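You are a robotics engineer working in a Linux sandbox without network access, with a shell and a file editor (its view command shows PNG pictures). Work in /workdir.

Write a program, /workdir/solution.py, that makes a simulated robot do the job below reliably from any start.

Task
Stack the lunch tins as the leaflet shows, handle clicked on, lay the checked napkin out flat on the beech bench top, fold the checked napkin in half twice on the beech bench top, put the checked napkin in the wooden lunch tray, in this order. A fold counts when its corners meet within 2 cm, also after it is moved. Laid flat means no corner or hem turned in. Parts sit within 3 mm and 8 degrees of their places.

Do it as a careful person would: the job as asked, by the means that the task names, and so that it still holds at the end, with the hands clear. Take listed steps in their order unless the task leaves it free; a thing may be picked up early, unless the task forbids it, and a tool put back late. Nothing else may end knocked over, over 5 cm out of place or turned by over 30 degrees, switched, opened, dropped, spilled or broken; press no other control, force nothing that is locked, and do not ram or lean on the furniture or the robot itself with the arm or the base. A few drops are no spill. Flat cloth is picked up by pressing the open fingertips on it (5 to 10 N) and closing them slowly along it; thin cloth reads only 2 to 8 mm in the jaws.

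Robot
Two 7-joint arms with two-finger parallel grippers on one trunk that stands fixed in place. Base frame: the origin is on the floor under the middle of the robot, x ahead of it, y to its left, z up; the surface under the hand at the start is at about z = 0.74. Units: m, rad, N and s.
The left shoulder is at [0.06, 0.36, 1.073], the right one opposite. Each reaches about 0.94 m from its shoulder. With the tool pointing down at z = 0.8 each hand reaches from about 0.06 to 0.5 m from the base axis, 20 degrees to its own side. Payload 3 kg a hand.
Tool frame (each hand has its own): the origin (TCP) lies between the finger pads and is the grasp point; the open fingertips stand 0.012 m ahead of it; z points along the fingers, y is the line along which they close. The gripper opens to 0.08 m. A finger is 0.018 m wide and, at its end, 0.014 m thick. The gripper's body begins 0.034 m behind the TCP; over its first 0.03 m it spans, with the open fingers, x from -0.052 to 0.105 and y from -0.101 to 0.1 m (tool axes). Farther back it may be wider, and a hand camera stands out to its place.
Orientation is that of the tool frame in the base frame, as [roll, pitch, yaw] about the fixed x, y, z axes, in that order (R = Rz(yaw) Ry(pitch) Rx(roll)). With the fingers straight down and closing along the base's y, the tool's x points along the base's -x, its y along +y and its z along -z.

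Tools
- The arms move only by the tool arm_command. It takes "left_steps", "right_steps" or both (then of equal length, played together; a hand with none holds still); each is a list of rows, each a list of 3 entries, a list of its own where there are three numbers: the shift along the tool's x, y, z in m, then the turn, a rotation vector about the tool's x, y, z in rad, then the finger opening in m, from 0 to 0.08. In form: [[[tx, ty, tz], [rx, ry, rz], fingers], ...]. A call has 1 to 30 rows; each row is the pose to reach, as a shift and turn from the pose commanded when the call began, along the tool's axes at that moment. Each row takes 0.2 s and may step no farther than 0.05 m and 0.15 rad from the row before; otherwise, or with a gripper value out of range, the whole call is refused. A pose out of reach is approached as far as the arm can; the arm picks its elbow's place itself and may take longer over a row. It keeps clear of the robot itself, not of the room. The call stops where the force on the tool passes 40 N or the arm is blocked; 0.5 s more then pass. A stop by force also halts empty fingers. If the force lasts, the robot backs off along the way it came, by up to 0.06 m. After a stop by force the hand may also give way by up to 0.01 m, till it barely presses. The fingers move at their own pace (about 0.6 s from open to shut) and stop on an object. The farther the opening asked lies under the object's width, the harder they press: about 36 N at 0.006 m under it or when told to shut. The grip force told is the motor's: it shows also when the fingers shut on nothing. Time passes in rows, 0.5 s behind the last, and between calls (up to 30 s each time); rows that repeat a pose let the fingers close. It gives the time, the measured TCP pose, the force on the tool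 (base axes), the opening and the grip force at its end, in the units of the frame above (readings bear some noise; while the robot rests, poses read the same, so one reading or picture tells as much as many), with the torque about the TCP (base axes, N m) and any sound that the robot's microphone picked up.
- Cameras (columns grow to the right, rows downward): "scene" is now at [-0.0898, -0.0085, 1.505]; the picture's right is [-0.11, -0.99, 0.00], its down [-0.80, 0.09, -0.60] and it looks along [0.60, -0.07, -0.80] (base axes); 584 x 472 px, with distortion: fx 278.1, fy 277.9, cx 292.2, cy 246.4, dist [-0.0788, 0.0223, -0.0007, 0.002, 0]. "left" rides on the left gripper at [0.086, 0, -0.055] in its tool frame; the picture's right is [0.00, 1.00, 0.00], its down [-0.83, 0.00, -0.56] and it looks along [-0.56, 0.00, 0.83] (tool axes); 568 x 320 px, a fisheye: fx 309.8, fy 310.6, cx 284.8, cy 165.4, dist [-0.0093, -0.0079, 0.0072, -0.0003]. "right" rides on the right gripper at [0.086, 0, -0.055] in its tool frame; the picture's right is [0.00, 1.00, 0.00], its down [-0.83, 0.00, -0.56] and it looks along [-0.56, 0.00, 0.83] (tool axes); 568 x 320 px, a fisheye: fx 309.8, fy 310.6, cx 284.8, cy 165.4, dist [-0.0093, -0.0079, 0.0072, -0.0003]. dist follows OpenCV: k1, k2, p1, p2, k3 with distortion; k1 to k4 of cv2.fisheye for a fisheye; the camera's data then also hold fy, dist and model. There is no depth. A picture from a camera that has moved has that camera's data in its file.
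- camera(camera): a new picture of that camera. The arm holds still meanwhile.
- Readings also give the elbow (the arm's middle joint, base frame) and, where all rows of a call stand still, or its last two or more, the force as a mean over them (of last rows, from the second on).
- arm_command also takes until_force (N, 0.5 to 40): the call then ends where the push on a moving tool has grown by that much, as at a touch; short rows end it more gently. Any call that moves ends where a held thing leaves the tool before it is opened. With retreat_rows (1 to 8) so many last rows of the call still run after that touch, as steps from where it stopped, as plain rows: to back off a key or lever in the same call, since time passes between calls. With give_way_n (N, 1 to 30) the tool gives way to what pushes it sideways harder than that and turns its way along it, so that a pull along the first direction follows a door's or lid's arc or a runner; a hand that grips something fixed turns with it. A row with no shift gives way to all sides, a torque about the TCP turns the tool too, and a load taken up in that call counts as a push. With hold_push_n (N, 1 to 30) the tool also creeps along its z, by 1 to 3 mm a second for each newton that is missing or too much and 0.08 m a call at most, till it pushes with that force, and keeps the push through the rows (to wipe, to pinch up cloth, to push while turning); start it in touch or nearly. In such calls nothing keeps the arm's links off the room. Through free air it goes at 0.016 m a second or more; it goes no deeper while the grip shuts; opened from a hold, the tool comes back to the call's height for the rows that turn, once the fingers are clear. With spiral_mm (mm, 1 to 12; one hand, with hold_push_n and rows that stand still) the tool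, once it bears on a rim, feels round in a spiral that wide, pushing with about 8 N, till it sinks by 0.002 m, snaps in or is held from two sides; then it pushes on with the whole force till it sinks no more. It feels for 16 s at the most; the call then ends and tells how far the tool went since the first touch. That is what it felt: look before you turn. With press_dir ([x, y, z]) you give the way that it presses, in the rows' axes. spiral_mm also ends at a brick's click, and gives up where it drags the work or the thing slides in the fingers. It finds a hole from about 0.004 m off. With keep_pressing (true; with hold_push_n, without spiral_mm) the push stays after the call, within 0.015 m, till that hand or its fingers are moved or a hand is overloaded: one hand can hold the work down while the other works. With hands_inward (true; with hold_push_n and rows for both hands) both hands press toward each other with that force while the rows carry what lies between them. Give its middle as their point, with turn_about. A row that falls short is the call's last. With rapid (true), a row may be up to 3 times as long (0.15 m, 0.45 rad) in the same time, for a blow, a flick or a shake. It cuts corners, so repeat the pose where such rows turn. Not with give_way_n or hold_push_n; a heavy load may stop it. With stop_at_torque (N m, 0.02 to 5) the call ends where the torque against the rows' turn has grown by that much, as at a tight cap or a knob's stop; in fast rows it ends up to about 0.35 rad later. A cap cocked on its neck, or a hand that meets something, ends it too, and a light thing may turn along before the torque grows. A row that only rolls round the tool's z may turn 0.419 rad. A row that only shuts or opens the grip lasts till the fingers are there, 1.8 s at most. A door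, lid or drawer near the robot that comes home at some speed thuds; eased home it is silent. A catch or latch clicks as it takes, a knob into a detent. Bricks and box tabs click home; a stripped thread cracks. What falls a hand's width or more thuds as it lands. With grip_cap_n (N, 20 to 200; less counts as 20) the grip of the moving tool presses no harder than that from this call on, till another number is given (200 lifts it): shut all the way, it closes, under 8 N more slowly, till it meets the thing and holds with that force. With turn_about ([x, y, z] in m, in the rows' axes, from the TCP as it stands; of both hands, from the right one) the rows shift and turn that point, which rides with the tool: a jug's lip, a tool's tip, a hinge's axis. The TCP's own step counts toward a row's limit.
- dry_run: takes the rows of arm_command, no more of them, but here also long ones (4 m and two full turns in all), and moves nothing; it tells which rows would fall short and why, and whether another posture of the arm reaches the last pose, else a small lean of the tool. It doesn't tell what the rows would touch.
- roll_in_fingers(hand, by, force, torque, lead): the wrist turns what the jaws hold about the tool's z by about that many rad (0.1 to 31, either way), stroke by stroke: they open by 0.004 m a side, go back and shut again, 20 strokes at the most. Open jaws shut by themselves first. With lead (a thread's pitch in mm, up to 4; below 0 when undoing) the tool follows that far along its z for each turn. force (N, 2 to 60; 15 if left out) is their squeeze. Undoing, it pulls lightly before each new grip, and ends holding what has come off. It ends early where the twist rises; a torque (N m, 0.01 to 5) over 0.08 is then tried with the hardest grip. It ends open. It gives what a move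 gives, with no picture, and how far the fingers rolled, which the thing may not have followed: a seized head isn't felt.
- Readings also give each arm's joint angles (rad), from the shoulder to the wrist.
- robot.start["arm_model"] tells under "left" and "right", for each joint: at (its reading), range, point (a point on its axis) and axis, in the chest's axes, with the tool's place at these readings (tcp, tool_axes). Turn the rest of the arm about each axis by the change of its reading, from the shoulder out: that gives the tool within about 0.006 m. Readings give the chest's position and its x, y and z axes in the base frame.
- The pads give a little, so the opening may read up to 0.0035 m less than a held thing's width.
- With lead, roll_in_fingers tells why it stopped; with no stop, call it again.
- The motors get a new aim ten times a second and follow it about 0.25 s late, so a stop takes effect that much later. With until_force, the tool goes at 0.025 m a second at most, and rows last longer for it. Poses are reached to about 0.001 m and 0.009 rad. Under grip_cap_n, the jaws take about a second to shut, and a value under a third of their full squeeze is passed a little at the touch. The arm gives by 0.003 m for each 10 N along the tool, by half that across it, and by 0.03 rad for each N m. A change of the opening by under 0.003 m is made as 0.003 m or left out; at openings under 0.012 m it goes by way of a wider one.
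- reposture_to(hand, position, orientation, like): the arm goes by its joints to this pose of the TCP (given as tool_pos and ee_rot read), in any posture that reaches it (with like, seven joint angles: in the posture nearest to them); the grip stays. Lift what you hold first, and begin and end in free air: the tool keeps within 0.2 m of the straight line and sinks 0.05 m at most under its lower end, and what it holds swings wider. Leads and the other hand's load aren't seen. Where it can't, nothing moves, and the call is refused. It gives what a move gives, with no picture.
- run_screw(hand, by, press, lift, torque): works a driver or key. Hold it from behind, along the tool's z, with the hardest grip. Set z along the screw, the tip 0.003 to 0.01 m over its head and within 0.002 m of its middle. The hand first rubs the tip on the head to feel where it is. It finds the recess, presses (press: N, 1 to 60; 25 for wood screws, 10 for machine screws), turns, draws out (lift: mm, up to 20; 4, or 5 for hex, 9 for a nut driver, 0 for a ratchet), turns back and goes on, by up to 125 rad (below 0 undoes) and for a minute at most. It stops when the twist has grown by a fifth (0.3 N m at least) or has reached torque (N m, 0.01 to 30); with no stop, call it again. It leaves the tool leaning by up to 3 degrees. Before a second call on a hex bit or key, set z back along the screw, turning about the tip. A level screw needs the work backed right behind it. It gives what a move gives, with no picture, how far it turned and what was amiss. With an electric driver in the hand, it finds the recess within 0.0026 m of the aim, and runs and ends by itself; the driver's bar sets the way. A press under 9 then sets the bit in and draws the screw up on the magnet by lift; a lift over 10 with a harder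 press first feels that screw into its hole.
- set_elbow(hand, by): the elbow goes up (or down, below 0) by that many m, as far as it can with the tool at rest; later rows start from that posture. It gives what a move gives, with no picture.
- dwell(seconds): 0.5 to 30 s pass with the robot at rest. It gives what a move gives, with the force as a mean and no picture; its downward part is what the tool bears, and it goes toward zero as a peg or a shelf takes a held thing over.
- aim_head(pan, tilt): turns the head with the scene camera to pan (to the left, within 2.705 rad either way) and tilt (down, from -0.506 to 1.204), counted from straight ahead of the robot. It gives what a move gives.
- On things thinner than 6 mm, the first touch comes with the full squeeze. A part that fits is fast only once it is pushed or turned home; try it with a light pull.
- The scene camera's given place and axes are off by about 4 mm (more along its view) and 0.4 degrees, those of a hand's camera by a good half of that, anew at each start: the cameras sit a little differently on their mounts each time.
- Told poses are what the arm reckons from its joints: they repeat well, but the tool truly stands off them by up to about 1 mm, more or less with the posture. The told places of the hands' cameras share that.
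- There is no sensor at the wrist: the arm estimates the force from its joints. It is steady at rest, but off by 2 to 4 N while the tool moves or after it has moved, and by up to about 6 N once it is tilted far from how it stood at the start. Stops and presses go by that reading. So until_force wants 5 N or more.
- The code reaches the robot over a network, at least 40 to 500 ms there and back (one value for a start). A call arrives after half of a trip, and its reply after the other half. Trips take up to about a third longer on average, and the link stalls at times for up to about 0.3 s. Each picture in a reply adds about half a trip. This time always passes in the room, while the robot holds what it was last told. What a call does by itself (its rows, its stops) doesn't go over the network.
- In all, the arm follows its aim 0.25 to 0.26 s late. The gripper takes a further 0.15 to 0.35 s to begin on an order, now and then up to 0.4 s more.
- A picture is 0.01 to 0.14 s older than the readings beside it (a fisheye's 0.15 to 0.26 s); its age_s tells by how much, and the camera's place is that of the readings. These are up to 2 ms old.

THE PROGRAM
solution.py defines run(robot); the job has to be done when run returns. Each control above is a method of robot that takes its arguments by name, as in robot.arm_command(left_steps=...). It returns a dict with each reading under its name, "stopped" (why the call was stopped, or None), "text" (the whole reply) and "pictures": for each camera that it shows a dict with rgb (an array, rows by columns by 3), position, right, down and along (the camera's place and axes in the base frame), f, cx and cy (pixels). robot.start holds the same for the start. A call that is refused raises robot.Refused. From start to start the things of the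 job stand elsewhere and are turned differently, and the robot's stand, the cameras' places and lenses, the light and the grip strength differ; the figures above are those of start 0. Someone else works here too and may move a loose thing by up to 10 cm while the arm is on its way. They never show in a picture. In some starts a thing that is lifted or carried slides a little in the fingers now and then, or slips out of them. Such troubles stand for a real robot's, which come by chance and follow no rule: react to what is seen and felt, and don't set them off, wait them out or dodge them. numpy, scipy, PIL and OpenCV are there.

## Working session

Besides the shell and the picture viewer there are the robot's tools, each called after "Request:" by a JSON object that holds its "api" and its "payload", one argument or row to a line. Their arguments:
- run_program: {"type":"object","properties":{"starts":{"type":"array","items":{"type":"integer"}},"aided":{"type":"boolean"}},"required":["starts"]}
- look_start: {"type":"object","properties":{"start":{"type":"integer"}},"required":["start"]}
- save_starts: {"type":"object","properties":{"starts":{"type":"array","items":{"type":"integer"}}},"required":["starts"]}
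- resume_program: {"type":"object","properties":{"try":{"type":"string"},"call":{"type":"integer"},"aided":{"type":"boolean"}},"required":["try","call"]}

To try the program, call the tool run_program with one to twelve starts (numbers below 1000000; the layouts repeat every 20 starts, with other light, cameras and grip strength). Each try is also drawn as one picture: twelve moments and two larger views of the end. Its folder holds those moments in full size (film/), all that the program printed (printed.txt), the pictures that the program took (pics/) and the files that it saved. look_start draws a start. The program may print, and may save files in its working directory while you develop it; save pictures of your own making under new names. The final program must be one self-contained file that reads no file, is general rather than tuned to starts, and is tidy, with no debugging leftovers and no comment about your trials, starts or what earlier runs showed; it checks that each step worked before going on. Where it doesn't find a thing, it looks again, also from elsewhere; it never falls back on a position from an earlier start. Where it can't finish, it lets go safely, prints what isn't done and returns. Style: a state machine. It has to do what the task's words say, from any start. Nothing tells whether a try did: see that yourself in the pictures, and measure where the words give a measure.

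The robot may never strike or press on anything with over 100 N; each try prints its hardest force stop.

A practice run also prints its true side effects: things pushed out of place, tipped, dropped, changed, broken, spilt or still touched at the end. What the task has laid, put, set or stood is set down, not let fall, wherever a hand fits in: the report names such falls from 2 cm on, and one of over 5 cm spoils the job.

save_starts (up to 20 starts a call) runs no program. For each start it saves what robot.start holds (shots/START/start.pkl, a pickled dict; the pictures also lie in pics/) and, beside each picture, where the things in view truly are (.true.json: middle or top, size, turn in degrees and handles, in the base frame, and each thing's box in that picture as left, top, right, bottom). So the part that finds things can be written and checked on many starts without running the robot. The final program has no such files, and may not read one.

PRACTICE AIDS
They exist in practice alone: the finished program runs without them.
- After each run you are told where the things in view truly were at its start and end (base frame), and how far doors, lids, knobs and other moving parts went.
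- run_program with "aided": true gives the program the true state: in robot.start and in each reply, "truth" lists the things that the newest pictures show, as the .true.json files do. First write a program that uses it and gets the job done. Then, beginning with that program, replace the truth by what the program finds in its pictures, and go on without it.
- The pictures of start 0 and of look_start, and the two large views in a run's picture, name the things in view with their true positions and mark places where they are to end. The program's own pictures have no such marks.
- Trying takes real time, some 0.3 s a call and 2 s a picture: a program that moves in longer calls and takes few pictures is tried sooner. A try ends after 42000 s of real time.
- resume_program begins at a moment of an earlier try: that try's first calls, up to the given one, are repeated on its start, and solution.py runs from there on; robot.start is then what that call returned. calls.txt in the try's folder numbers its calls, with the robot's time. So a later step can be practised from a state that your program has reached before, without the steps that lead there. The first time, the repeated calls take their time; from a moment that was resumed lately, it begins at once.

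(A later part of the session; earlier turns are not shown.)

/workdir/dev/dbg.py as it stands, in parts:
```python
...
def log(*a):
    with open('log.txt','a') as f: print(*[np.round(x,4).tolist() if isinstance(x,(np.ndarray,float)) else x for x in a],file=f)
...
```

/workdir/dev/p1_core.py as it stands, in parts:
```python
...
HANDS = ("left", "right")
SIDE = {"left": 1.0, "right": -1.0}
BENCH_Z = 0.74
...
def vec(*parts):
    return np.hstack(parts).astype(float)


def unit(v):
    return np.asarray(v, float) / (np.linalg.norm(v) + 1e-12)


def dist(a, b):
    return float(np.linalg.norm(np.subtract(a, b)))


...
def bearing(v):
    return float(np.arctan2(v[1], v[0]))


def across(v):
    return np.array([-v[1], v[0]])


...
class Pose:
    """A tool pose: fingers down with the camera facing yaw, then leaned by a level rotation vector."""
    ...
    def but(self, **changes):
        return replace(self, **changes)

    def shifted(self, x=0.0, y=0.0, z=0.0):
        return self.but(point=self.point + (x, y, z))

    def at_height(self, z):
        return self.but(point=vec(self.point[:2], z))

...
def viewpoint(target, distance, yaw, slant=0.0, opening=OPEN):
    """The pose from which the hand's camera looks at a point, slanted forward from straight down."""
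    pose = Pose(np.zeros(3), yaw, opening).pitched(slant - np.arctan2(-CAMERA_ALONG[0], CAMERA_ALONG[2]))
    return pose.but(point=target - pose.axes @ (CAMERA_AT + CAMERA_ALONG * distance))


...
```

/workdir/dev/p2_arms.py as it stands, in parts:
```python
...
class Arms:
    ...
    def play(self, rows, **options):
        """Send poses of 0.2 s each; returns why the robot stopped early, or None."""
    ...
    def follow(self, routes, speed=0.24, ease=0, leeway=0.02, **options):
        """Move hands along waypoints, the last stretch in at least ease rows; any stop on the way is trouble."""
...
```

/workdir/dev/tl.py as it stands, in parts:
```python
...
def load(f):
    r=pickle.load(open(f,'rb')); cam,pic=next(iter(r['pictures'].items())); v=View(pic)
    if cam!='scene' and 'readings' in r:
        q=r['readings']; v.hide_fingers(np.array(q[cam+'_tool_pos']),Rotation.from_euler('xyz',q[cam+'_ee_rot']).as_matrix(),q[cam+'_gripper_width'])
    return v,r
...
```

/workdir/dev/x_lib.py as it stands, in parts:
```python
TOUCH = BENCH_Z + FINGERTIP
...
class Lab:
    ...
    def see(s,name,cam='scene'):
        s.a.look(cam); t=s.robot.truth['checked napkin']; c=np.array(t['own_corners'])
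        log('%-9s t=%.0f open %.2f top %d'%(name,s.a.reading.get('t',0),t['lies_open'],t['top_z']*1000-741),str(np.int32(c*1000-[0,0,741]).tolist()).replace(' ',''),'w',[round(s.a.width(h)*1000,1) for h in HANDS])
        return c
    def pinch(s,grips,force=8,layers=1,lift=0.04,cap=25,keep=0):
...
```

View /workdir/dev/a.png

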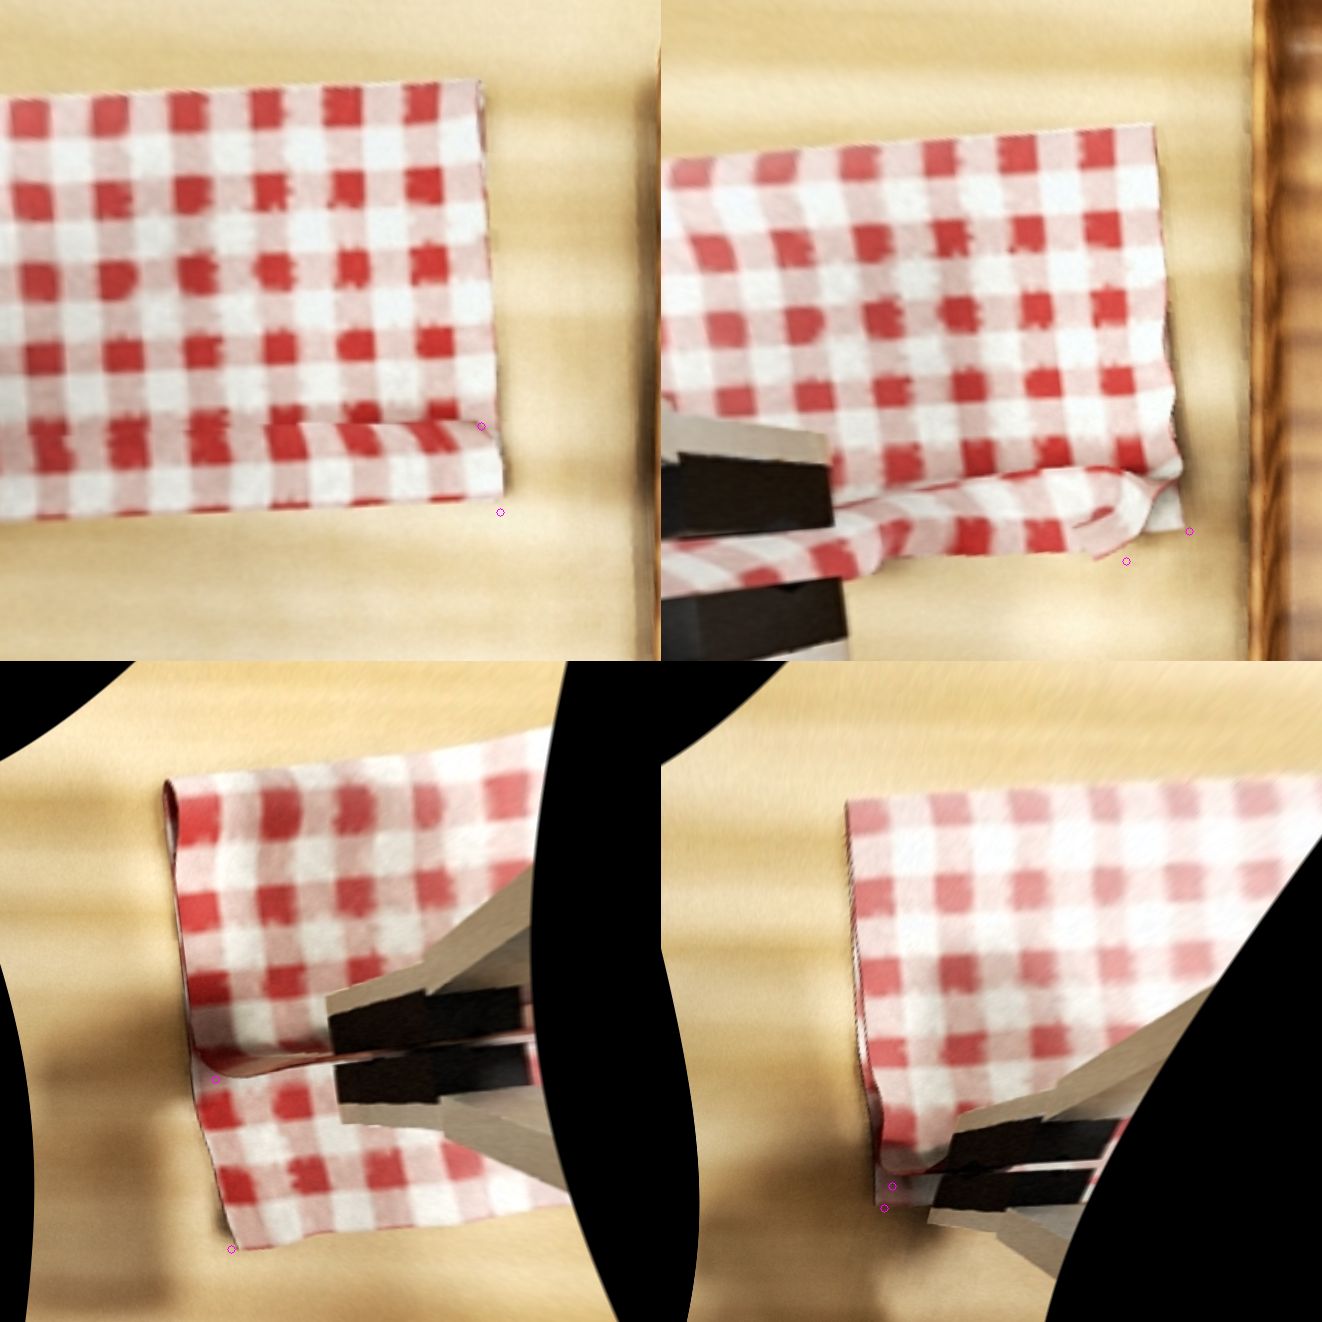

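```bash
cd /workdir; ls; ls dev runs
```

```text
__pycache__
dev
pics
runs
shots
solution.py
start0
dev:
a.png
b.png
build.sh
dbg.py
exp1.py
last.sh
layouts.py
lib0.py
m.py
mont.png
mont.py
p1_core.py
p2_arms.py
p4_clothsee.py
t_seg.py
t_show.py
t_z.py
tl.py
vis.py
x_cloth2.py
x_cloth3.py
x_f1.py
x_lib.py
x_survey.py

runs:
002_start1
003_start0
004_start0
005_start14
005_start17
005_start4
006_start0
006_start13
006_start14
006_start18
006_start7
006_start8
007_start0
007_start13
007_start14
007_start18
007_start7
007_start8
008_start1
008_start10
008_start11
008_start12
008_start16
008_start17
008_start2
008_start4
008_start6
008_start9
009_start0
009_start1
009_start10
009_start11
009_start13
009_start14
009_start16
009_start18
009_start3
009_start7
009_start8
009_start9
010_start0
010_start1
010_start10
010_start11
010_start13
010_start14
010_start16
010_start18
010_start3
010_start7
010_start8
010_start9
011_start3
012_start3
013_start3
014_start3
```

```bash
cd /workdir/dev; cat p1_core.py p2_arms.py
```

```text
"""Stack the lunch tins, then flatten the napkin, fold it twice and put it in the tray."""
from dataclasses import dataclass, replace

import cv2
import numpy as np
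from scipy import ndimage, optimize
from scipy.spatial.transform import Rotation

HANDS = ("left", "right")
SIDE = {"left": 1.0, "right": -1.0}
BENCH_Z = 0.74
FINGERTIP = 0.0125
OPEN = 0.08
CAMERA_AT = np.array([0.086, 0.0, -0.055])
CAMERA_ALONG = np.array([-0.56, 0.0, 0.83]) / np.hypot(0.56, 0.83)
UP = np.array([0.0, 0.0, 1.0])


class Trouble(Exception):
    """A step did not work."""


# ---------------------------------------------------------------- geometry

def vec(*parts):
    return np.hstack(parts).astype(float)


def unit(v):
    return np.asarray(v, float) / (np.linalg.norm(v) + 1e-12)


def dist(a, b):
    return float(np.linalg.norm(np.subtract(a, b)))


def heading(angle):
    return np.array([np.cos(angle), np.sin(angle)])


def bearing(v):
    return float(np.arctan2(v[1], v[0]))


def across(v):
    return np.array([-v[1], v[0]])


def nearest_angle(angle, wish, period=np.pi):
    """The angle plus whole periods that lies nearest to the wished one."""
    return wish + (angle - wish + period / 2) % period - period / 2


def turn(rotvec):
    return Rotation.from_rotvec(rotvec).as_matrix()


@dataclass(frozen=True)
class Pose:
    """A tool pose: fingers down with the camera facing yaw, then leaned by a level rotation vector."""
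    point: np.ndarray
    yaw: float
    opening: float = OPEN
    lean: tuple = (0.0, 0.0)

    @property
    def axes(self):
        return turn(vec(self.lean, 0)) @ turn(UP * self.yaw) @ np.diag([-1.0, 1.0, -1.0])

    def but(self, **changes):
        return replace(self, **changes)

    def shifted(self, x=0.0, y=0.0, z=0.0):
        return self.but(point=self.point + (x, y, z))

    def at_height(self, z):
        return self.but(point=vec(self.point[:2], z))

    def pitched(self, angle):
        """Leaned about the line of the jaws; above 0 the fingertips swing the way the camera faces."""
        return self.but(lean=self.lean - angle * across(heading(self.yaw)))

    def toward(self, goal, share):
        return Pose(self.point + (goal.point - self.point) * share, self.yaw + (goal.yaw - self.yaw) * share,
                    goal.opening, self.lean + np.subtract(goal.lean, self.lean) * share)

    def within_reach(self, hand, level_jaws=False):
        """Leaned no more than the arm needs to get there with its elbow up."""
        shoulder = vec(0.06, 0.36 * SIDE[hand], 1.073)
        hinge = across(heading(self.yaw) if level_jaws else unit((self.point - shoulder)[:2]))

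        def strain(pose):
            fingers = pose.axes[:, 2]
            flange = pose.point - 0.21 * fingers - shoulder
            along = flange @ fingers
            span = np.hypot(along, np.linalg.norm(flange - along * fingers) - 0.088)
            return max(0.285 - span, span - 0.705, 0)

        angles = sorted(np.arange(-15, 16) * 0.04, key=abs)
        return min((self.but(lean=self.lean + hinge * a) for a in angles), key=strain)


def viewpoint(target, distance, yaw, slant=0.0, opening=OPEN):
    """The pose from which the hand's camera looks at a point, slanted forward from straight down."""
    pose = Pose(np.zeros(3), yaw, opening).pitched(slant - np.arctan2(-CAMERA_ALONG[0], CAMERA_ALONG[2]))
    return pose.but(point=target - pose.axes @ (CAMERA_AT + CAMERA_ALONG * distance))


def easy_yaw(hand, yaw):
    """Of two opposite ways to hold the hand, the one that suits its wrist."""
    return nearest_angle(yaw, -SIDE[hand] * 0.8)


# ---------------------------------------------------------------- pictures

class View:
    """One picture with its camera model."""

    def __init__(self, picture):
        self.rgb = np.asarray(picture["rgb"])
        self.place = np.array(picture["position"], float)
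        u, _, vt = np.linalg.svd(np.array([picture[k] for k in ("right", "down", "along")], float))
        self.axes = u @ vt
        self.focal = np.array([picture["f"], picture.get("fy", picture["f"])])
        self.centre = np.array([picture["cx"], picture["cy"]])
        self.lens = np.array(picture["dist"], float)
        self.fisheye = picture["model"] == "fisheye"
        self.clear = np.ones(self.rgb.shape[:2], np.float32)

    def hide_fingers(self, point, axes, opening):
        for side in (-1, 1):
            outline = [[x, side * (opening / 2 + y), z] for x in (-0.013, 0.013)
                       for y, z in ((-0.002, 0.014), (0.017, 0.014), (0.05, -0.03), (0.0, -0.03))]
            pixels = self.project(point + np.array(outline) @ axes.T)
            cv2.fillConvexPoly(self.clear, cv2.convexHull(np.int32(pixels)), 0)

    def project(self, points):
        """Pixels of points in the base frame."""
        q = (np.asarray(points, float) - self.place) @ self.axes.T
        k = self.lens
        if self.fisheye:
            r = np.hypot(q[..., 0], q[..., 1]) + 1e-12
            t = np.arctan2(r, q[..., 2])
            xy = q[..., :2] * (t * np.polyval([*k[::-1], 1], t * t) / r)[..., None]
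        else:
            x, y = np.moveaxis(np.clip(q[..., :2] / np.maximum(q[..., 2:], 1e-3), -2, 2), -1, 0)
            r2 = x * x + y * y
            g = np.polyval([k[4], k[1], k[0], 1], r2)
            xy = np.stack([x * g + 2 * k[2] * x * y + k[3] * (r2 + 2 * x * x),
                           y * g + k[2] * (r2 + 2 * y * y) + 2 * k[3] * x * y], -1)
        return xy * self.focal + self.centre

    def sample(self, points, image=None):
        """The picture's values at a two-dimensional array of points."""
        uv = self.project(points).astype(np.float32)
        return cv2.remap(self.rgb if image is None else image, uv[..., 0], uv[..., 1], cv2.INTER_LINEAR)


class Plan:
    """A picture redrawn as a map of one level plane; rows run along x, columns along y."""

    def __init__(self, view, middle, half, z, cell):
        steps = np.arange(-round(half / cell), round(half / cell) + 1) * cell
        self.origin, self.cell, self.z = np.asarray(middle[:2]) + steps[0], cell, z
        self.xy = np.stack(np.meshgrid(middle[0] + steps, middle[1] + steps, indexing="ij"), -1)
        points = np.dstack([self.xy, np.full(self.xy.shape[:2], z)])
        self.rgb = view.sample(points).astype(np.float32)
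        self.seen = view.sample(points, view.clear) > 0.99

    def place(self, index):
        return self.origin + np.asarray(index, float) * self.cell

    def at(self, image, xy):
        """Values of a map-sized image at places."""
        index = np.moveaxis((np.asarray(xy) - self.origin) / self.cell, -1, 0)
        return ndimage.map_coordinates(image.astype(np.float32), index, order=1)

    def grown(self, mask, by):
        """The mask grown by a distance, or shrunk where that is below 0."""
        if by < 0:
            return ~self.grown(~mask, -by)
        return cv2.distanceTransform((~mask).astype(np.uint8), cv2.DIST_L2, 5) * self.cell <= by

    def closed(self, mask, by):
        return self.grown(self.grown(mask, by), -by)

    def opened(self, mask, by):
        return self.grown(self.grown(mask, -by), by)


def chroma(rgb):
    """How much redder than green and how much greener than blue the colours are, as logarithms."""
    r, g, b = np.moveaxis(np.log(rgb + 6.0), -1, 0)
    return r - g, g - b


def largest_patch(mask, weight=None):
    labels, count = ndimage.label(mask)
    if not count:
        return mask
    sizes = ndimage.sum(mask if weight is None else weight, labels, range(1, count + 1))
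    return labels == 1 + int(np.argmax(sizes))


# ---------------------------------------------------------------- the arms

class Arms:
    """Moves the hands through poses and keeps track of what they were last told."""

    def __init__(self, robot):
        self.robot = robot
        self.reading = robot.start
        self.pose = {h: Pose(np.zeros(3), -SIDE[h] * 1.2, min(max(self.width(h), 0.0), OPEN)) for h in HANDS}
        self.pose = {h: self.measured(h) for h in HANDS}

    def width(self, hand):
        return self.reading[hand + "_gripper_width"]

    def force(self, hand):
        return np.array(self.reading[hand + "_wrist_force"])

    def measured(self, hand):
        axes = Rotation.from_euler("xyz", self.reading[hand + "_ee_rot"]).as_matrix()
        lean = unit(np.cross(-UP, axes[:, 2])) * np.arccos(np.clip(-axes[2, 2], -1, 1))
        yaw = nearest_angle(bearing(-(turn(-lean) @ axes)[:, 0]), self.pose[hand].yaw, 2 * np.pi)
        return Pose(np.array(self.reading[hand + "_tool_pos"], float), yaw, self.pose[hand].opening, lean[:2])

    def play(self, rows, **options):
        """Send poses of 0.2 s each; returns why the robot stopped early, or None."""
        for first in range(0, len(next(iter(rows.values()))), 30):
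            steps = {}
            for hand, poses in rows.items():
                origin, back = self.pose[hand].point, self.pose[hand].axes.T
                steps[hand + "_steps"] = [
                    [(back @ (p.point - origin)).tolist(), Rotation.from_matrix(back @ p.axes).as_rotvec().tolist(),
                     float(p.opening)] for p in poses[first:first + 30]]
            self.reading = self.robot.arm_command(**steps, **options)
            stopped = self.reading["stopped"]
            for hand, poses in rows.items():
                self.pose[hand] = poses[first:first + 30][-1]
                if stopped or "hold_push_n" in options or "give_way_n" in options:
                    self.pose[hand] = self.measured(hand)
            if stopped:
                return stopped
        return None

    def rows(self, routes, speed):
        """Cut routes with equal numbers of waypoints into rows that the hands play together."""
        rows = {hand: [] for hand in routes}
        last = {hand: self.pose[hand] for hand in routes}
        for goals in zip(*routes.values()):
            goals = dict(zip(routes, goals))
            need = max(max(dist(last[h].point, g.point) / (0.2 * speed),
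                           (abs(g.yaw - last[h].yaw) + dist(g.lean, last[h].lean)) / 0.14) for h, g in goals.items())
            count = max(int(np.ceil(need - 1e-6)), 1)
            for hand, goal in goals.items():
                rows[hand] += [last[hand].toward(goal, (k + 1) / count) for k in range(count)]
            last = goals
        return rows

    def follow(self, routes, speed=0.24, ease=0, leeway=0.02, **options):
        """Move hands along waypoints, the last stretch in at least ease rows; any stop on the way is trouble."""
        routes = {hand: list(route) for hand, route in routes.items()}
        for hand, route in routes.items():
            before = ([self.pose[hand]] + route)[-2]
            route[-1:-1] = [before.toward(route[-1], k / ease) for k in range(1, ease)]
        stopped = self.play(self.rows(routes, speed), **options)
        if stopped:
            raise Trouble(stopped)
        for hand in routes:
            short = dist(self.measured(hand).point, self.pose[hand].point)
            if short > 0.02:
                self.pose[hand] = self.measured(hand)
            if short > leeway:
                raise Trouble(f"the {hand} hand fell short")

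    def go(self, hand, *route, **options):
        self.follow({hand: route}, **options)

    def look(self, camera):
        view = View(self.robot.camera(camera=camera)["pictures"][camera])
        if camera in HANDS:
            pose = self.measured(camera)
            view.hide_fingers(pose.point, pose.axes, self.width(camera))
        return view
```

```bash
cd /workdir/dev; cat p4_clothsee.py dbg.py x_lib.py x_f1.py; cat build.sh last.sh
```

```text
# ---------------------------------------------------------------- seeing the napkin

NAPKIN = 0.35
CHECK = NAPKIN / 24


class Corner:
    """A point of the napkin's outline: its place, the way into the cloth, and its angle."""

    def __init__(self, tip, inward, angle, flaw):
        self.tip, self.inward, self.angle, self.flaw = tip, inward, angle, flaw

    def inside(self, depth):
        return self.tip + self.inward * depth

    def hems(self, first):
        """The ways along its two hems, beginning with the one nearer to a given way."""
        ways = [heading(bearing(self.inward) + side * self.angle / 2) for side in (-1, 1)]
        return sorted(ways, key=lambda way: -way @ first)


class Cloth:
    """The napkin as it shows in a plan."""

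    def __init__(self, plan, avoid=()):
        self.plan = plan
        self.seen = plan.seen.copy()
        for centre, radius in avoid:
            self.seen &= np.linalg.norm(plan.xy - centre, axis=-1) > radius
        self.mask = self._segment()
        self.area = self.mask.sum() * plan.cell ** 2
        contours, _ = cv2.findContours(self.mask.astype(np.uint8), cv2.RETR_EXTERNAL, cv2.CHAIN_APPROX_NONE)
        self.outline = plan.place(contours[0][:, 0, ::-1]) if contours else np.zeros((0, 2))
        unseen = plan.grown(~np.pad(self.seen[1:-1, 1:-1], 1), 0.004)
        self.cut = plan.at(unseen, self.outline) > 0
        self.middle = plan.xy[self.mask].mean(0) if self.area else None

    def _segment(self):
        plan = self.plan
        redness, yellowness = chroma(cv2.GaussianBlur(plan.rgb, (0, 0), 0.8))
        red = self.seen & (redness > 0.3) & (redness - 2.2 * yellowness > 0.2)
        red = plan.opened(red, 0.002)
        core = largest_patch(plan.closed(red, 0.014), red)
        pale = plan.grown(core, -0.004) & (redness < 0.3)
        if not pale.any():
            return np.zeros_like(core)
        unclipped = pale & (plan.rgb[..., 1] < 248)
        white = np.median(yellowness[unclipped if unclipped.sum() > 30 else pale])
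        woody = yellowness - white - 0.2 * np.clip(redness, 0, None)
        glare = (plan.rgb[..., 1] > 243) | (plan.rgb[..., 0] > 250) & (redness < 0.12)
        cloth = self.seen & (red | (woody < 0.09) & ~glare) & plan.grown(core, 1.6 * CHECK)
        cloth = plan.opened(ndimage.binary_fill_holes(cloth | core), 0.003)
        return ndimage.binary_fill_holes(largest_patch(plan.closed(cloth, 0.012), core))

    def corners(self, arm=0.04):
        """Places where two fairly straight stretches of the outline meet in a point."""
        if len(self.outline) < 60:
            return []
        ring = np.vstack([self.outline, self.outline[:1]])
        run = np.r_[0, np.cumsum(np.linalg.norm(np.diff(ring, axis=0), axis=1))]
        spots = np.arange(0, run[-1], 0.002)
        ring = np.stack([np.interp(spots, run, ring[:, k]) for k in (0, 1)], -1)
        cut = np.interp(spots, run[:-1], self.cut) > 0
        n = int(arm / 0.002)
        chord = (np.roll(ring, n, 0) + np.roll(ring, -n, 0)) / 2
        sharpness = np.linalg.norm(chord - ring, axis=1) * (self.plan.at(self.mask, (chord + ring) / 2) > 0.5)
        peaks = (sharpness == ndimage.maximum_filter1d(sharpness, n + 1, mode="wrap")) & (sharpness > 0.35 * arm)
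        found = []
        for i in np.flatnonzero(peaks):
            if cut[(i + np.arange(-n // 2, n // 2 + 1)) % len(ring)].any():
                continue
            sides = [ring[(i + s * np.arange(5, n + 5)) % len(ring)] for s in (-1, 1)]
            ways = [unit(np.linalg.svd(p - p.mean(0))[2][0]) for p in sides]
            ways = [w * np.sign(w @ (p.mean(0) - ring[i])) for w, p in zip(ways, sides)]
            normals = np.array([across(w) for w in ways])
            tip = np.linalg.lstsq(normals, [m @ p.mean(0) for m, p in zip(normals, sides)], rcond=None)[0]
            flaw = max(np.abs((p - tip) @ m).max() for m, p in zip(normals, sides))
            if dist(tip, ring[i]) > 0.018:
                tip, flaw = ring[i], flaw + 0.01
            found.append(Corner(tip, unit(ways[0] + ways[1]), np.arccos(np.clip(ways[0] @ ways[1], -1, 1)), flaw))
        return found


# ---- development only
import os, pickle
START=int(os.getcwd().split('start')[-1].split('_')[0]) if 'start' in os.getcwd().split('/')[-1] else 0
def log(*a):
    with open('log.txt','a') as f: print(*[np.round(x,4).tolist() if isinstance(x,(np.ndarray,float)) else x for x in a],file=f)
class Spy:
    def __init__(s,robot):
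        s.r=robot; s.start=robot.start; s.Refused=robot.Refused; s.last=robot.start; s.n=0; s.truth={t['name']:t for t in robot.start.get('truth',[])}; s.calls=0; s.cloth=0
    def __getattr__(s,name):
        def call(**k):
            r=getattr(s.r,name)(**k); s.calls+=1
            if 't' in r: s.last=r
            if r.get('stopped'): log('   [%d t=%.1f] %s'%(s.calls,s.last['t'],r['stopped'][:90]))
            if name=='camera':
                import inspect
                fn=[f.function for f in inspect.stack()[1:6] if not f.function.startswith(('look','<','view','glance'))][0]
                for t in r.get('truth',[]): s.truth[t['name']]=t
                d=dict(r); d['readings']={a:b for a,b in s.last.items() if a not in('pictures','truth')}
                pickle.dump(d,open('%03d_%s.pkl'%(s.calls,fn),'wb'))
                t=next((t for t in r.get('truth',[]) if 'napkin' in t['name']),None)
                if t and s.cloth:
                    c=np.array(t['own_corners']); 
                    log('   [%d t=%.1f] %s open %.2f top %.3f'%(s.calls,s.last['t'],fn,t['lies_open'],t['top_z']),str(np.int32(c*1000-[0,0,741]).tolist()).replace(' ',''))
            return r
        return call

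TOUCH = BENCH_Z + FINGERTIP
RUN = int(os.path.basename(os.getcwd()).split('_')[0]) if os.path.basename(os.getcwd())[:3].isdigit() else 0
class Lab:
    def __init__(s,robot):
        s.robot=Spy(robot); s.a=Arms(s.robot)
    def see(s,name,cam='scene'):
        s.a.look(cam); t=s.robot.truth['checked napkin']; c=np.array(t['own_corners'])
        log('%-9s t=%.0f open %.2f top %d'%(name,s.a.reading.get('t',0),t['lies_open'],t['top_z']*1000-741),str(np.int32(c*1000-[0,0,741]).tolist()).replace(' ',''),'w',[round(s.a.width(h)*1000,1) for h in HANDS])
        return c
    def pinch(s,grips,force=8,layers=1,lift=0.04,cap=25,keep=0):
        a=s.a
        grips={h:g.at_height(TOUCH+0.002*layers+0.001+0.009*np.hypot(*g.lean)) for h,g in grips.items()}
        a.follow({h:[g.shifted(z=0.08),g.shifted(z=0.03),g.shifted(z=0.011),g] for h,g in grips.items()},ease=3)
        t0=a.reading['t']
        st=a.play({h:[g]*4+[g.but(opening=0)] for h,g in grips.items()},hold_push_n=force,grip_cap_n=cap)
        log('  pinch dt %.1f'%(a.reading['t']-t0),[(h,a.width(h),round(float(a.pose[h].point[2]),4),float(round(a.force(h)[2],1))) for h in grips])
        a.play(a.rows({h:[a.pose[h].shifted(z=0.015),a.pose[h].shifted(z=lift)] for h in grips},0.13))
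        return all(a.width(h)>0.0012 for h in grips)
    def arc(s,ends,n=12,rise=0.36):
        a=s.a; route={}
        for h,e in ends.items():
            p=a.pose[h]; L=dist(p.point,e.point)
            route[h]=[p.toward(e,(1-np.cos(np.pi*k/n))/2).shifted(z=rise*L*np.sin(np.pi*k/n)) for k in range(1,n)]+[e]
        a.follow(route,ease=2)
    def tuck(s,hems,layers=1,gather=0.034,gap=0.006,force=8,lift=0.04,step=0.0012,asym=1.0):
        """hems: hand -> (point on hem, inward unit, yaw)"""
        a=s.a; G=gather+gap; th=step*layers/(G+0.009); grips={}
        for h,(p,n,yaw) in hems.items():
            grips[h]=Pose(vec(p+n*(G/2-gap),TOUCH+0.0015+step*layers/2+0.0005*layers),yaw,G,-th*across(n))
        a.follow({h:[g.shifted(z=0.08),g.shifted(z=0.03),g.shifted(z=0.011),g] for h,g in grips.items()},ease=3)
        t0=a.reading['t']
        st=a.play({h:[g]*4+[g.but(opening=G*(1-k/5)).shifted(*hems[h][1]*asym*G/2*k/5) for k in (1,2,3,4,5,5,5,5)] for h,g in grips.items()},hold_push_n=force,grip_cap_n=25)
        log('  tuck dt %.1f'%(a.reading['t']-t0),[(h,a.width(h),round(float(a.pose[h].point[2]),4),float(round(a.force(h)[2],1))) for h in grips])
        a.play(a.rows({h:[a.pose[h].shifted(z=0.015),a.pose[h].shifted(z=lift)] for h in grips},0.13))
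        return all(a.width(h)>0.0012 for h in grips)
    def wipe(s,outs,slot=0.008,by=0.05):
        a=s.a; r={}
        for h,u in outs.items():
            p=a.pose[h].but(opening=slot); r[h]=[p]+[p.shifted(*u*by*k/4) for k in (1,2,3,4)]+[p.shifted(*u*(by+0.01),0.02),p.shifted(*u*(by+0.01),0.06),p.shifted(*u*(by+0.01),0.10)]
        a.follow(r,leeway=0.1)

def run(robot):
    L=Lab(robot); a=L.a; c=L.see('flat'); xy=lambda v:np.array(v[:2])
    along=0.014; g=0.034
    own={'left':0,'right':1}; goal={'left':3,'right':2}; other={'left':'right','right':'left'}
    hems={}
    for h in HANDS:
        v=unit(xy(c[own[other[h]]]-c[own[h]])); n=across(v)*np.sign(across(v)@xy(c[goal[h]]-c[own[h]]))
        hems[h]=(xy(c[own[h]])+v*along,n,nearest_angle(bearing(v),-SIDE[h]*np.pi/2))
    a.follow({h:[Pose(vec(hems[h][0],0.9),hems[h][2],0.04).within_reach(h)] for h in HANDS})
    ok=L.tuck(hems,gather=g)
    c=L.see('lifted','left')
    log({h:np.round((c[own[h]]-a.measured(h).point)*1000).tolist() for h in HANDS})
    if not ok: return
    def ends(c,back,z):
        e={}; outs={}
        for h in HANDS:
            v=unit(xy(c[goal[other[h]]]-c[goal[h]])); u=across(v)*np.sign(-across(v)[0]); outs[h]=u
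            e[h]=Pose(vec(xy(c[goal[h]])+v*along-u*back,TOUCH+z),nearest_angle(bearing(v),-SIDE[h]*np.pi/2),0)
        return e,outs
    L.arc(ends(c,g+0.03,0.04)[0],rise=0.33); c=L.see('near','left')
    e,outs=ends(c,g-0.002,0.008); a.follow({h:[e[h]] for h in HANDS},ease=3); c=L.see('held','left')
    L.wipe(outs); c=L.see('fold1','right')
    if max(dist(c[0],c[3]),dist(c[1],c[2]))>0.03: return
    a.go('left',Pose(vec(0.47,0.33,1.08),-0.5),leeway=0.1)
    m0=xy(c[1]+c[2])/2; m1=xy(c[0]+c[3])/2; n=unit(m1-m0); w=-across(n); w*=np.sign(w[0])
    yaw=bearing(w); edge=m0+n*min((xy(c[k])-m0)@n for k in (1,2))
    a.go('right',Pose(vec(edge+w*0.08,0.88),yaw,0.04))
    ok=L.tuck({'right':(edge+w*0.08,n,yaw)},layers=2,gather=0.036); c=L.see('lifted2','right')
    if a.width('right')<0.0012: return
    end=lambda c,back,z:Pose(vec(xy(c[0]+c[3])/2+w*0.08-n*back,TOUCH+z),yaw,0)
    L.arc({'right':end(c,0.066,0.045)},rise=0.33); c=L.see('near2','right')
    a.go('right',end(c,0.034,0.013),ease=3); c=L.see('held2','right')
    L.wipe({'right':n},slot=0.012); c=L.see('fold2','right')
    a.go('right',viewpoint(vec(xy(c[0])+w*0.08-n*0.08,BENCH_Z),0.3,0,0.1)); L.see('over','right')
#!/bin/bash
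# build.sh extra files...  -> solution.py
cd /workdir/dev; cat p[0-9]*.py "$@" > ../solution.py; python3 -m py_compile ../solution.py && wc -l ../solution.py
#!/bin/bash
# show log + montage of the hand pictures of the newest run
d=/workdir/runs/$(ls /workdir/runs | tail -1); cut -c1-170 $d/log.txt
cd $d/pics; python /workdir/dev/m.py /workdir/dev/a.png 3 1 $(ls *_left.png *_right.png | sort | tail -n +2 | tail -${1:-9})
```

```bash
cd /workdir
python - <<'E'
import pickle,numpy as np,json,glob
s=pickle.load(open('shots/3/start.pkl','rb'))
for h in ('left','right'):
    m=s['arm_model'][h]
    print(h, m.keys() if isinstance(m,dict) else type(m))
    for j in m['joints']: print(j)
    print({k:v for k,v in m.items() if k!='joints'})
t=json.load(open(glob.glob('shots/3/pics/*scene.true.json')[0]))
for x in t['things']: print(x)
E
```

```text
left dict_keys(['at', 'range', 'point', 'axis', 'slides', 'tcp', 'tool_axes'])Traceback (most recent call last):
  File "<stdin>", line 6, in <module>
KeyError: 'joints'
```

```bash
cd /workdir; python - <<'E'
import pickle,numpy as np,json,glob
s=pickle.load(open('shots/3/start.pkl','rb'))
for h in ('left','right'):
    m=s['arm_model'][h]
    for k,v in m.items(): print(h,k,np.round(v,3).tolist())
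t=json.load(open(glob.glob('shots/3/pics/*scene.true.json')[0]))
for x in t['things']: print(x)
E
cat runs/014_start3/log.txt; cat runs/014_start3/calls.txt | tail -22 | cut -c1-160
```

```text
left at [0.114, -0.054, 0.13, 2.273, 0.009, 0.921, 0.238]
left range [[-2.862, 2.862], [-1.728, 1.728], [-2.862, 2.862], [0.105, 3.037], [-2.862, 2.862], [-0.576, 3.124], [-3.648, 2.077]]
left point [[0.06, 0.36, 0.0], [0.06, 0.36, 0.0], [0.043, 0.362, 0.316], [0.123, 0.342, 0.32], [0.469, 0.257, 0.154], [0.469, 0.257, 0.154], [0.554, 0.236, 0.047]]
left axis [[0.0, 0.0, -1.0], [0.114, 0.994, 0.0], [0.054, -0.006, -0.999], [0.242, 0.97, 0.007], [-0.774, 0.189, 0.604], [0.237, 0.972, 0.0], [-0.001, 0.0, 1.0]]
flat      t=115 open 0.98 top 9 [[736,50,0],[766,-296,0],[411,-315,4],[398,35,7]] w [79.9, 79.9]
  tuck dt 3.9 [('left', 0.002, 0.7535, 7.2), ('right', 0.002, 0.7534, 7.4)]
lifted    t=128 open 0.91 top 53 [[703,46,38],[731,-277,53],[437,-335,0],[395,16,7]] w [2.0, 1.7]
{'left': [-2.0, 12.0, -12.0], 'right': [0.0, 8.0, 5.0]}
near      t=132 open 0.50 top 52 [[458,22,36],[496,-306,52],[438,-334,0],[396,16,7]] w [2.0, 1.7]
held      t=134 open 0.48 top 23 [[427,18,5],[466,-309,20],[437,-339,0],[396,14,7]] w [2.0, 2.0]
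fold1     t=142 open 0.51 top 19 [[334,-7,2],[396,-319,19],[407,-342,0],[372,10,0]] w [8.2, 7.8]
34 92.8 s arm_command
35 96.1 s arm_command
36 98.2 s arm_command
37 102.2 s arm_command
38 103.3 s arm_command
39 103.7 s camera
40 107.4 s arm_command
41 110.7 s arm_command
42 115.0 s arm_command
43 115.3 s camera
44 115.9 s camera
45 120.3 s arm_command
46 122.8 s arm_command
47 126.7 s arm_command
48 128.2 s arm_command
49 128.6 s camera
50 132.3 s arm_command
51 132.7 s camera
52 134.5 s arm_command
53 134.9 s camera
54 142.5 s arm_command
55 142.9 s cameraTraceback (most recent call last):
  File "<stdin>", line 5, in <module>
    return _wrapfunc(a, 'round', decimals=decimals, out=out)
    return _wrapit(obj, method, *args, **kwds)
    result = getattr(arr, method)(*args, **kwds)
numpy._core._exceptions._UFuncOutputCastingError: Cannot cast ufunc 'multiply' output from dtype('float64') to dtype('bool') with casting rule 'same_kind'
```

```bash
cd /workdir/dev; cat >> x_lib.py <<'E'
    def lay(s,ends,way,length,extra=0.05,z=0.005,hang=0.02):
        """ends: hand -> final pose; the cloth hangs length below the hands"""
        a=s.a; r={}
        for h,e in ends.items():
            at=lambda back,up:e.at_height(TOUCH+z+up).shifted(*(-way*back))
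            r[h]=[at(length+extra,length+hang),at(length+extra-0.03,length-0.035),at(length*0.55,length*0.42),at(0.035,0.022),at(0,0)]
        return r
    def letgo(s,hands,opening=0.03):
        a=s.a
        a.play({h:[a.pose[h].but(opening=opening)]*2 for h in hands})
        a.follow({h:[a.pose[h].shifted(z=0.03),a.pose[h].shifted(z=0.12)] for h in hands},leeway=0.1)
E
cat > x_f2.py <<'E'

def spread(c): return round(max(dist(p[:2],q[:2]) for p in c for q in c)*1000)
def run(robot):
    L=Lab(robot); a=L.a; c=L.see('flat'); xy=lambda v:np.array(v[:2])
    m={'left':xy(c[0]+c[3])/2,'right':xy(c[1]+c[2])/2}; v=unit(m['left']-m['right']); G=0.045
    grips={h:Pose(vec(m[h]-SIDE[h]*v*0.025,0),bearing(-SIDE[h]*v),G) for h in HANDS}
    a.follow({h:[grips[h].at_height(0.88)] for h in HANDS})
    ok=L.pinch(grips); c=L.see('lifted','left')
    if not ok: return
    way=across(v)*np.sign(-across(v)[0])
    ends={h:a.pose[h].shifted(*way*0.09) for h in HANDS}
    r=L.lay(ends,way,0.165)
    a.follow({h:[a.pose[h].shifted(z=0.08),r[h][0]] for h in HANDS}); c=L.see('hang')
    a.follow({h:r[h][1:] for h in HANDS},ease=3); c=L.see('held','left')
    L.letgo(HANDS); c=L.see('fold1','right')
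    log('miss',dist(c[0],c[3]),dist(c[1],c[2]))
    mid=(xy(a.pose['left'].point)+xy(a.pose['right'].point))/2
    a.follow({'left':[Pose(vec(0.47,0.33,1.08),-0.5)],'right':[viewpoint(vec(mid-way*0.09,BENCH_Z),0.33,0,0.1)]},leeway=0.1); c=L.see('over','right')
E
./build.sh dbg.py x_lib.py x_f2.py
```

```text
465 ../solution.py
```

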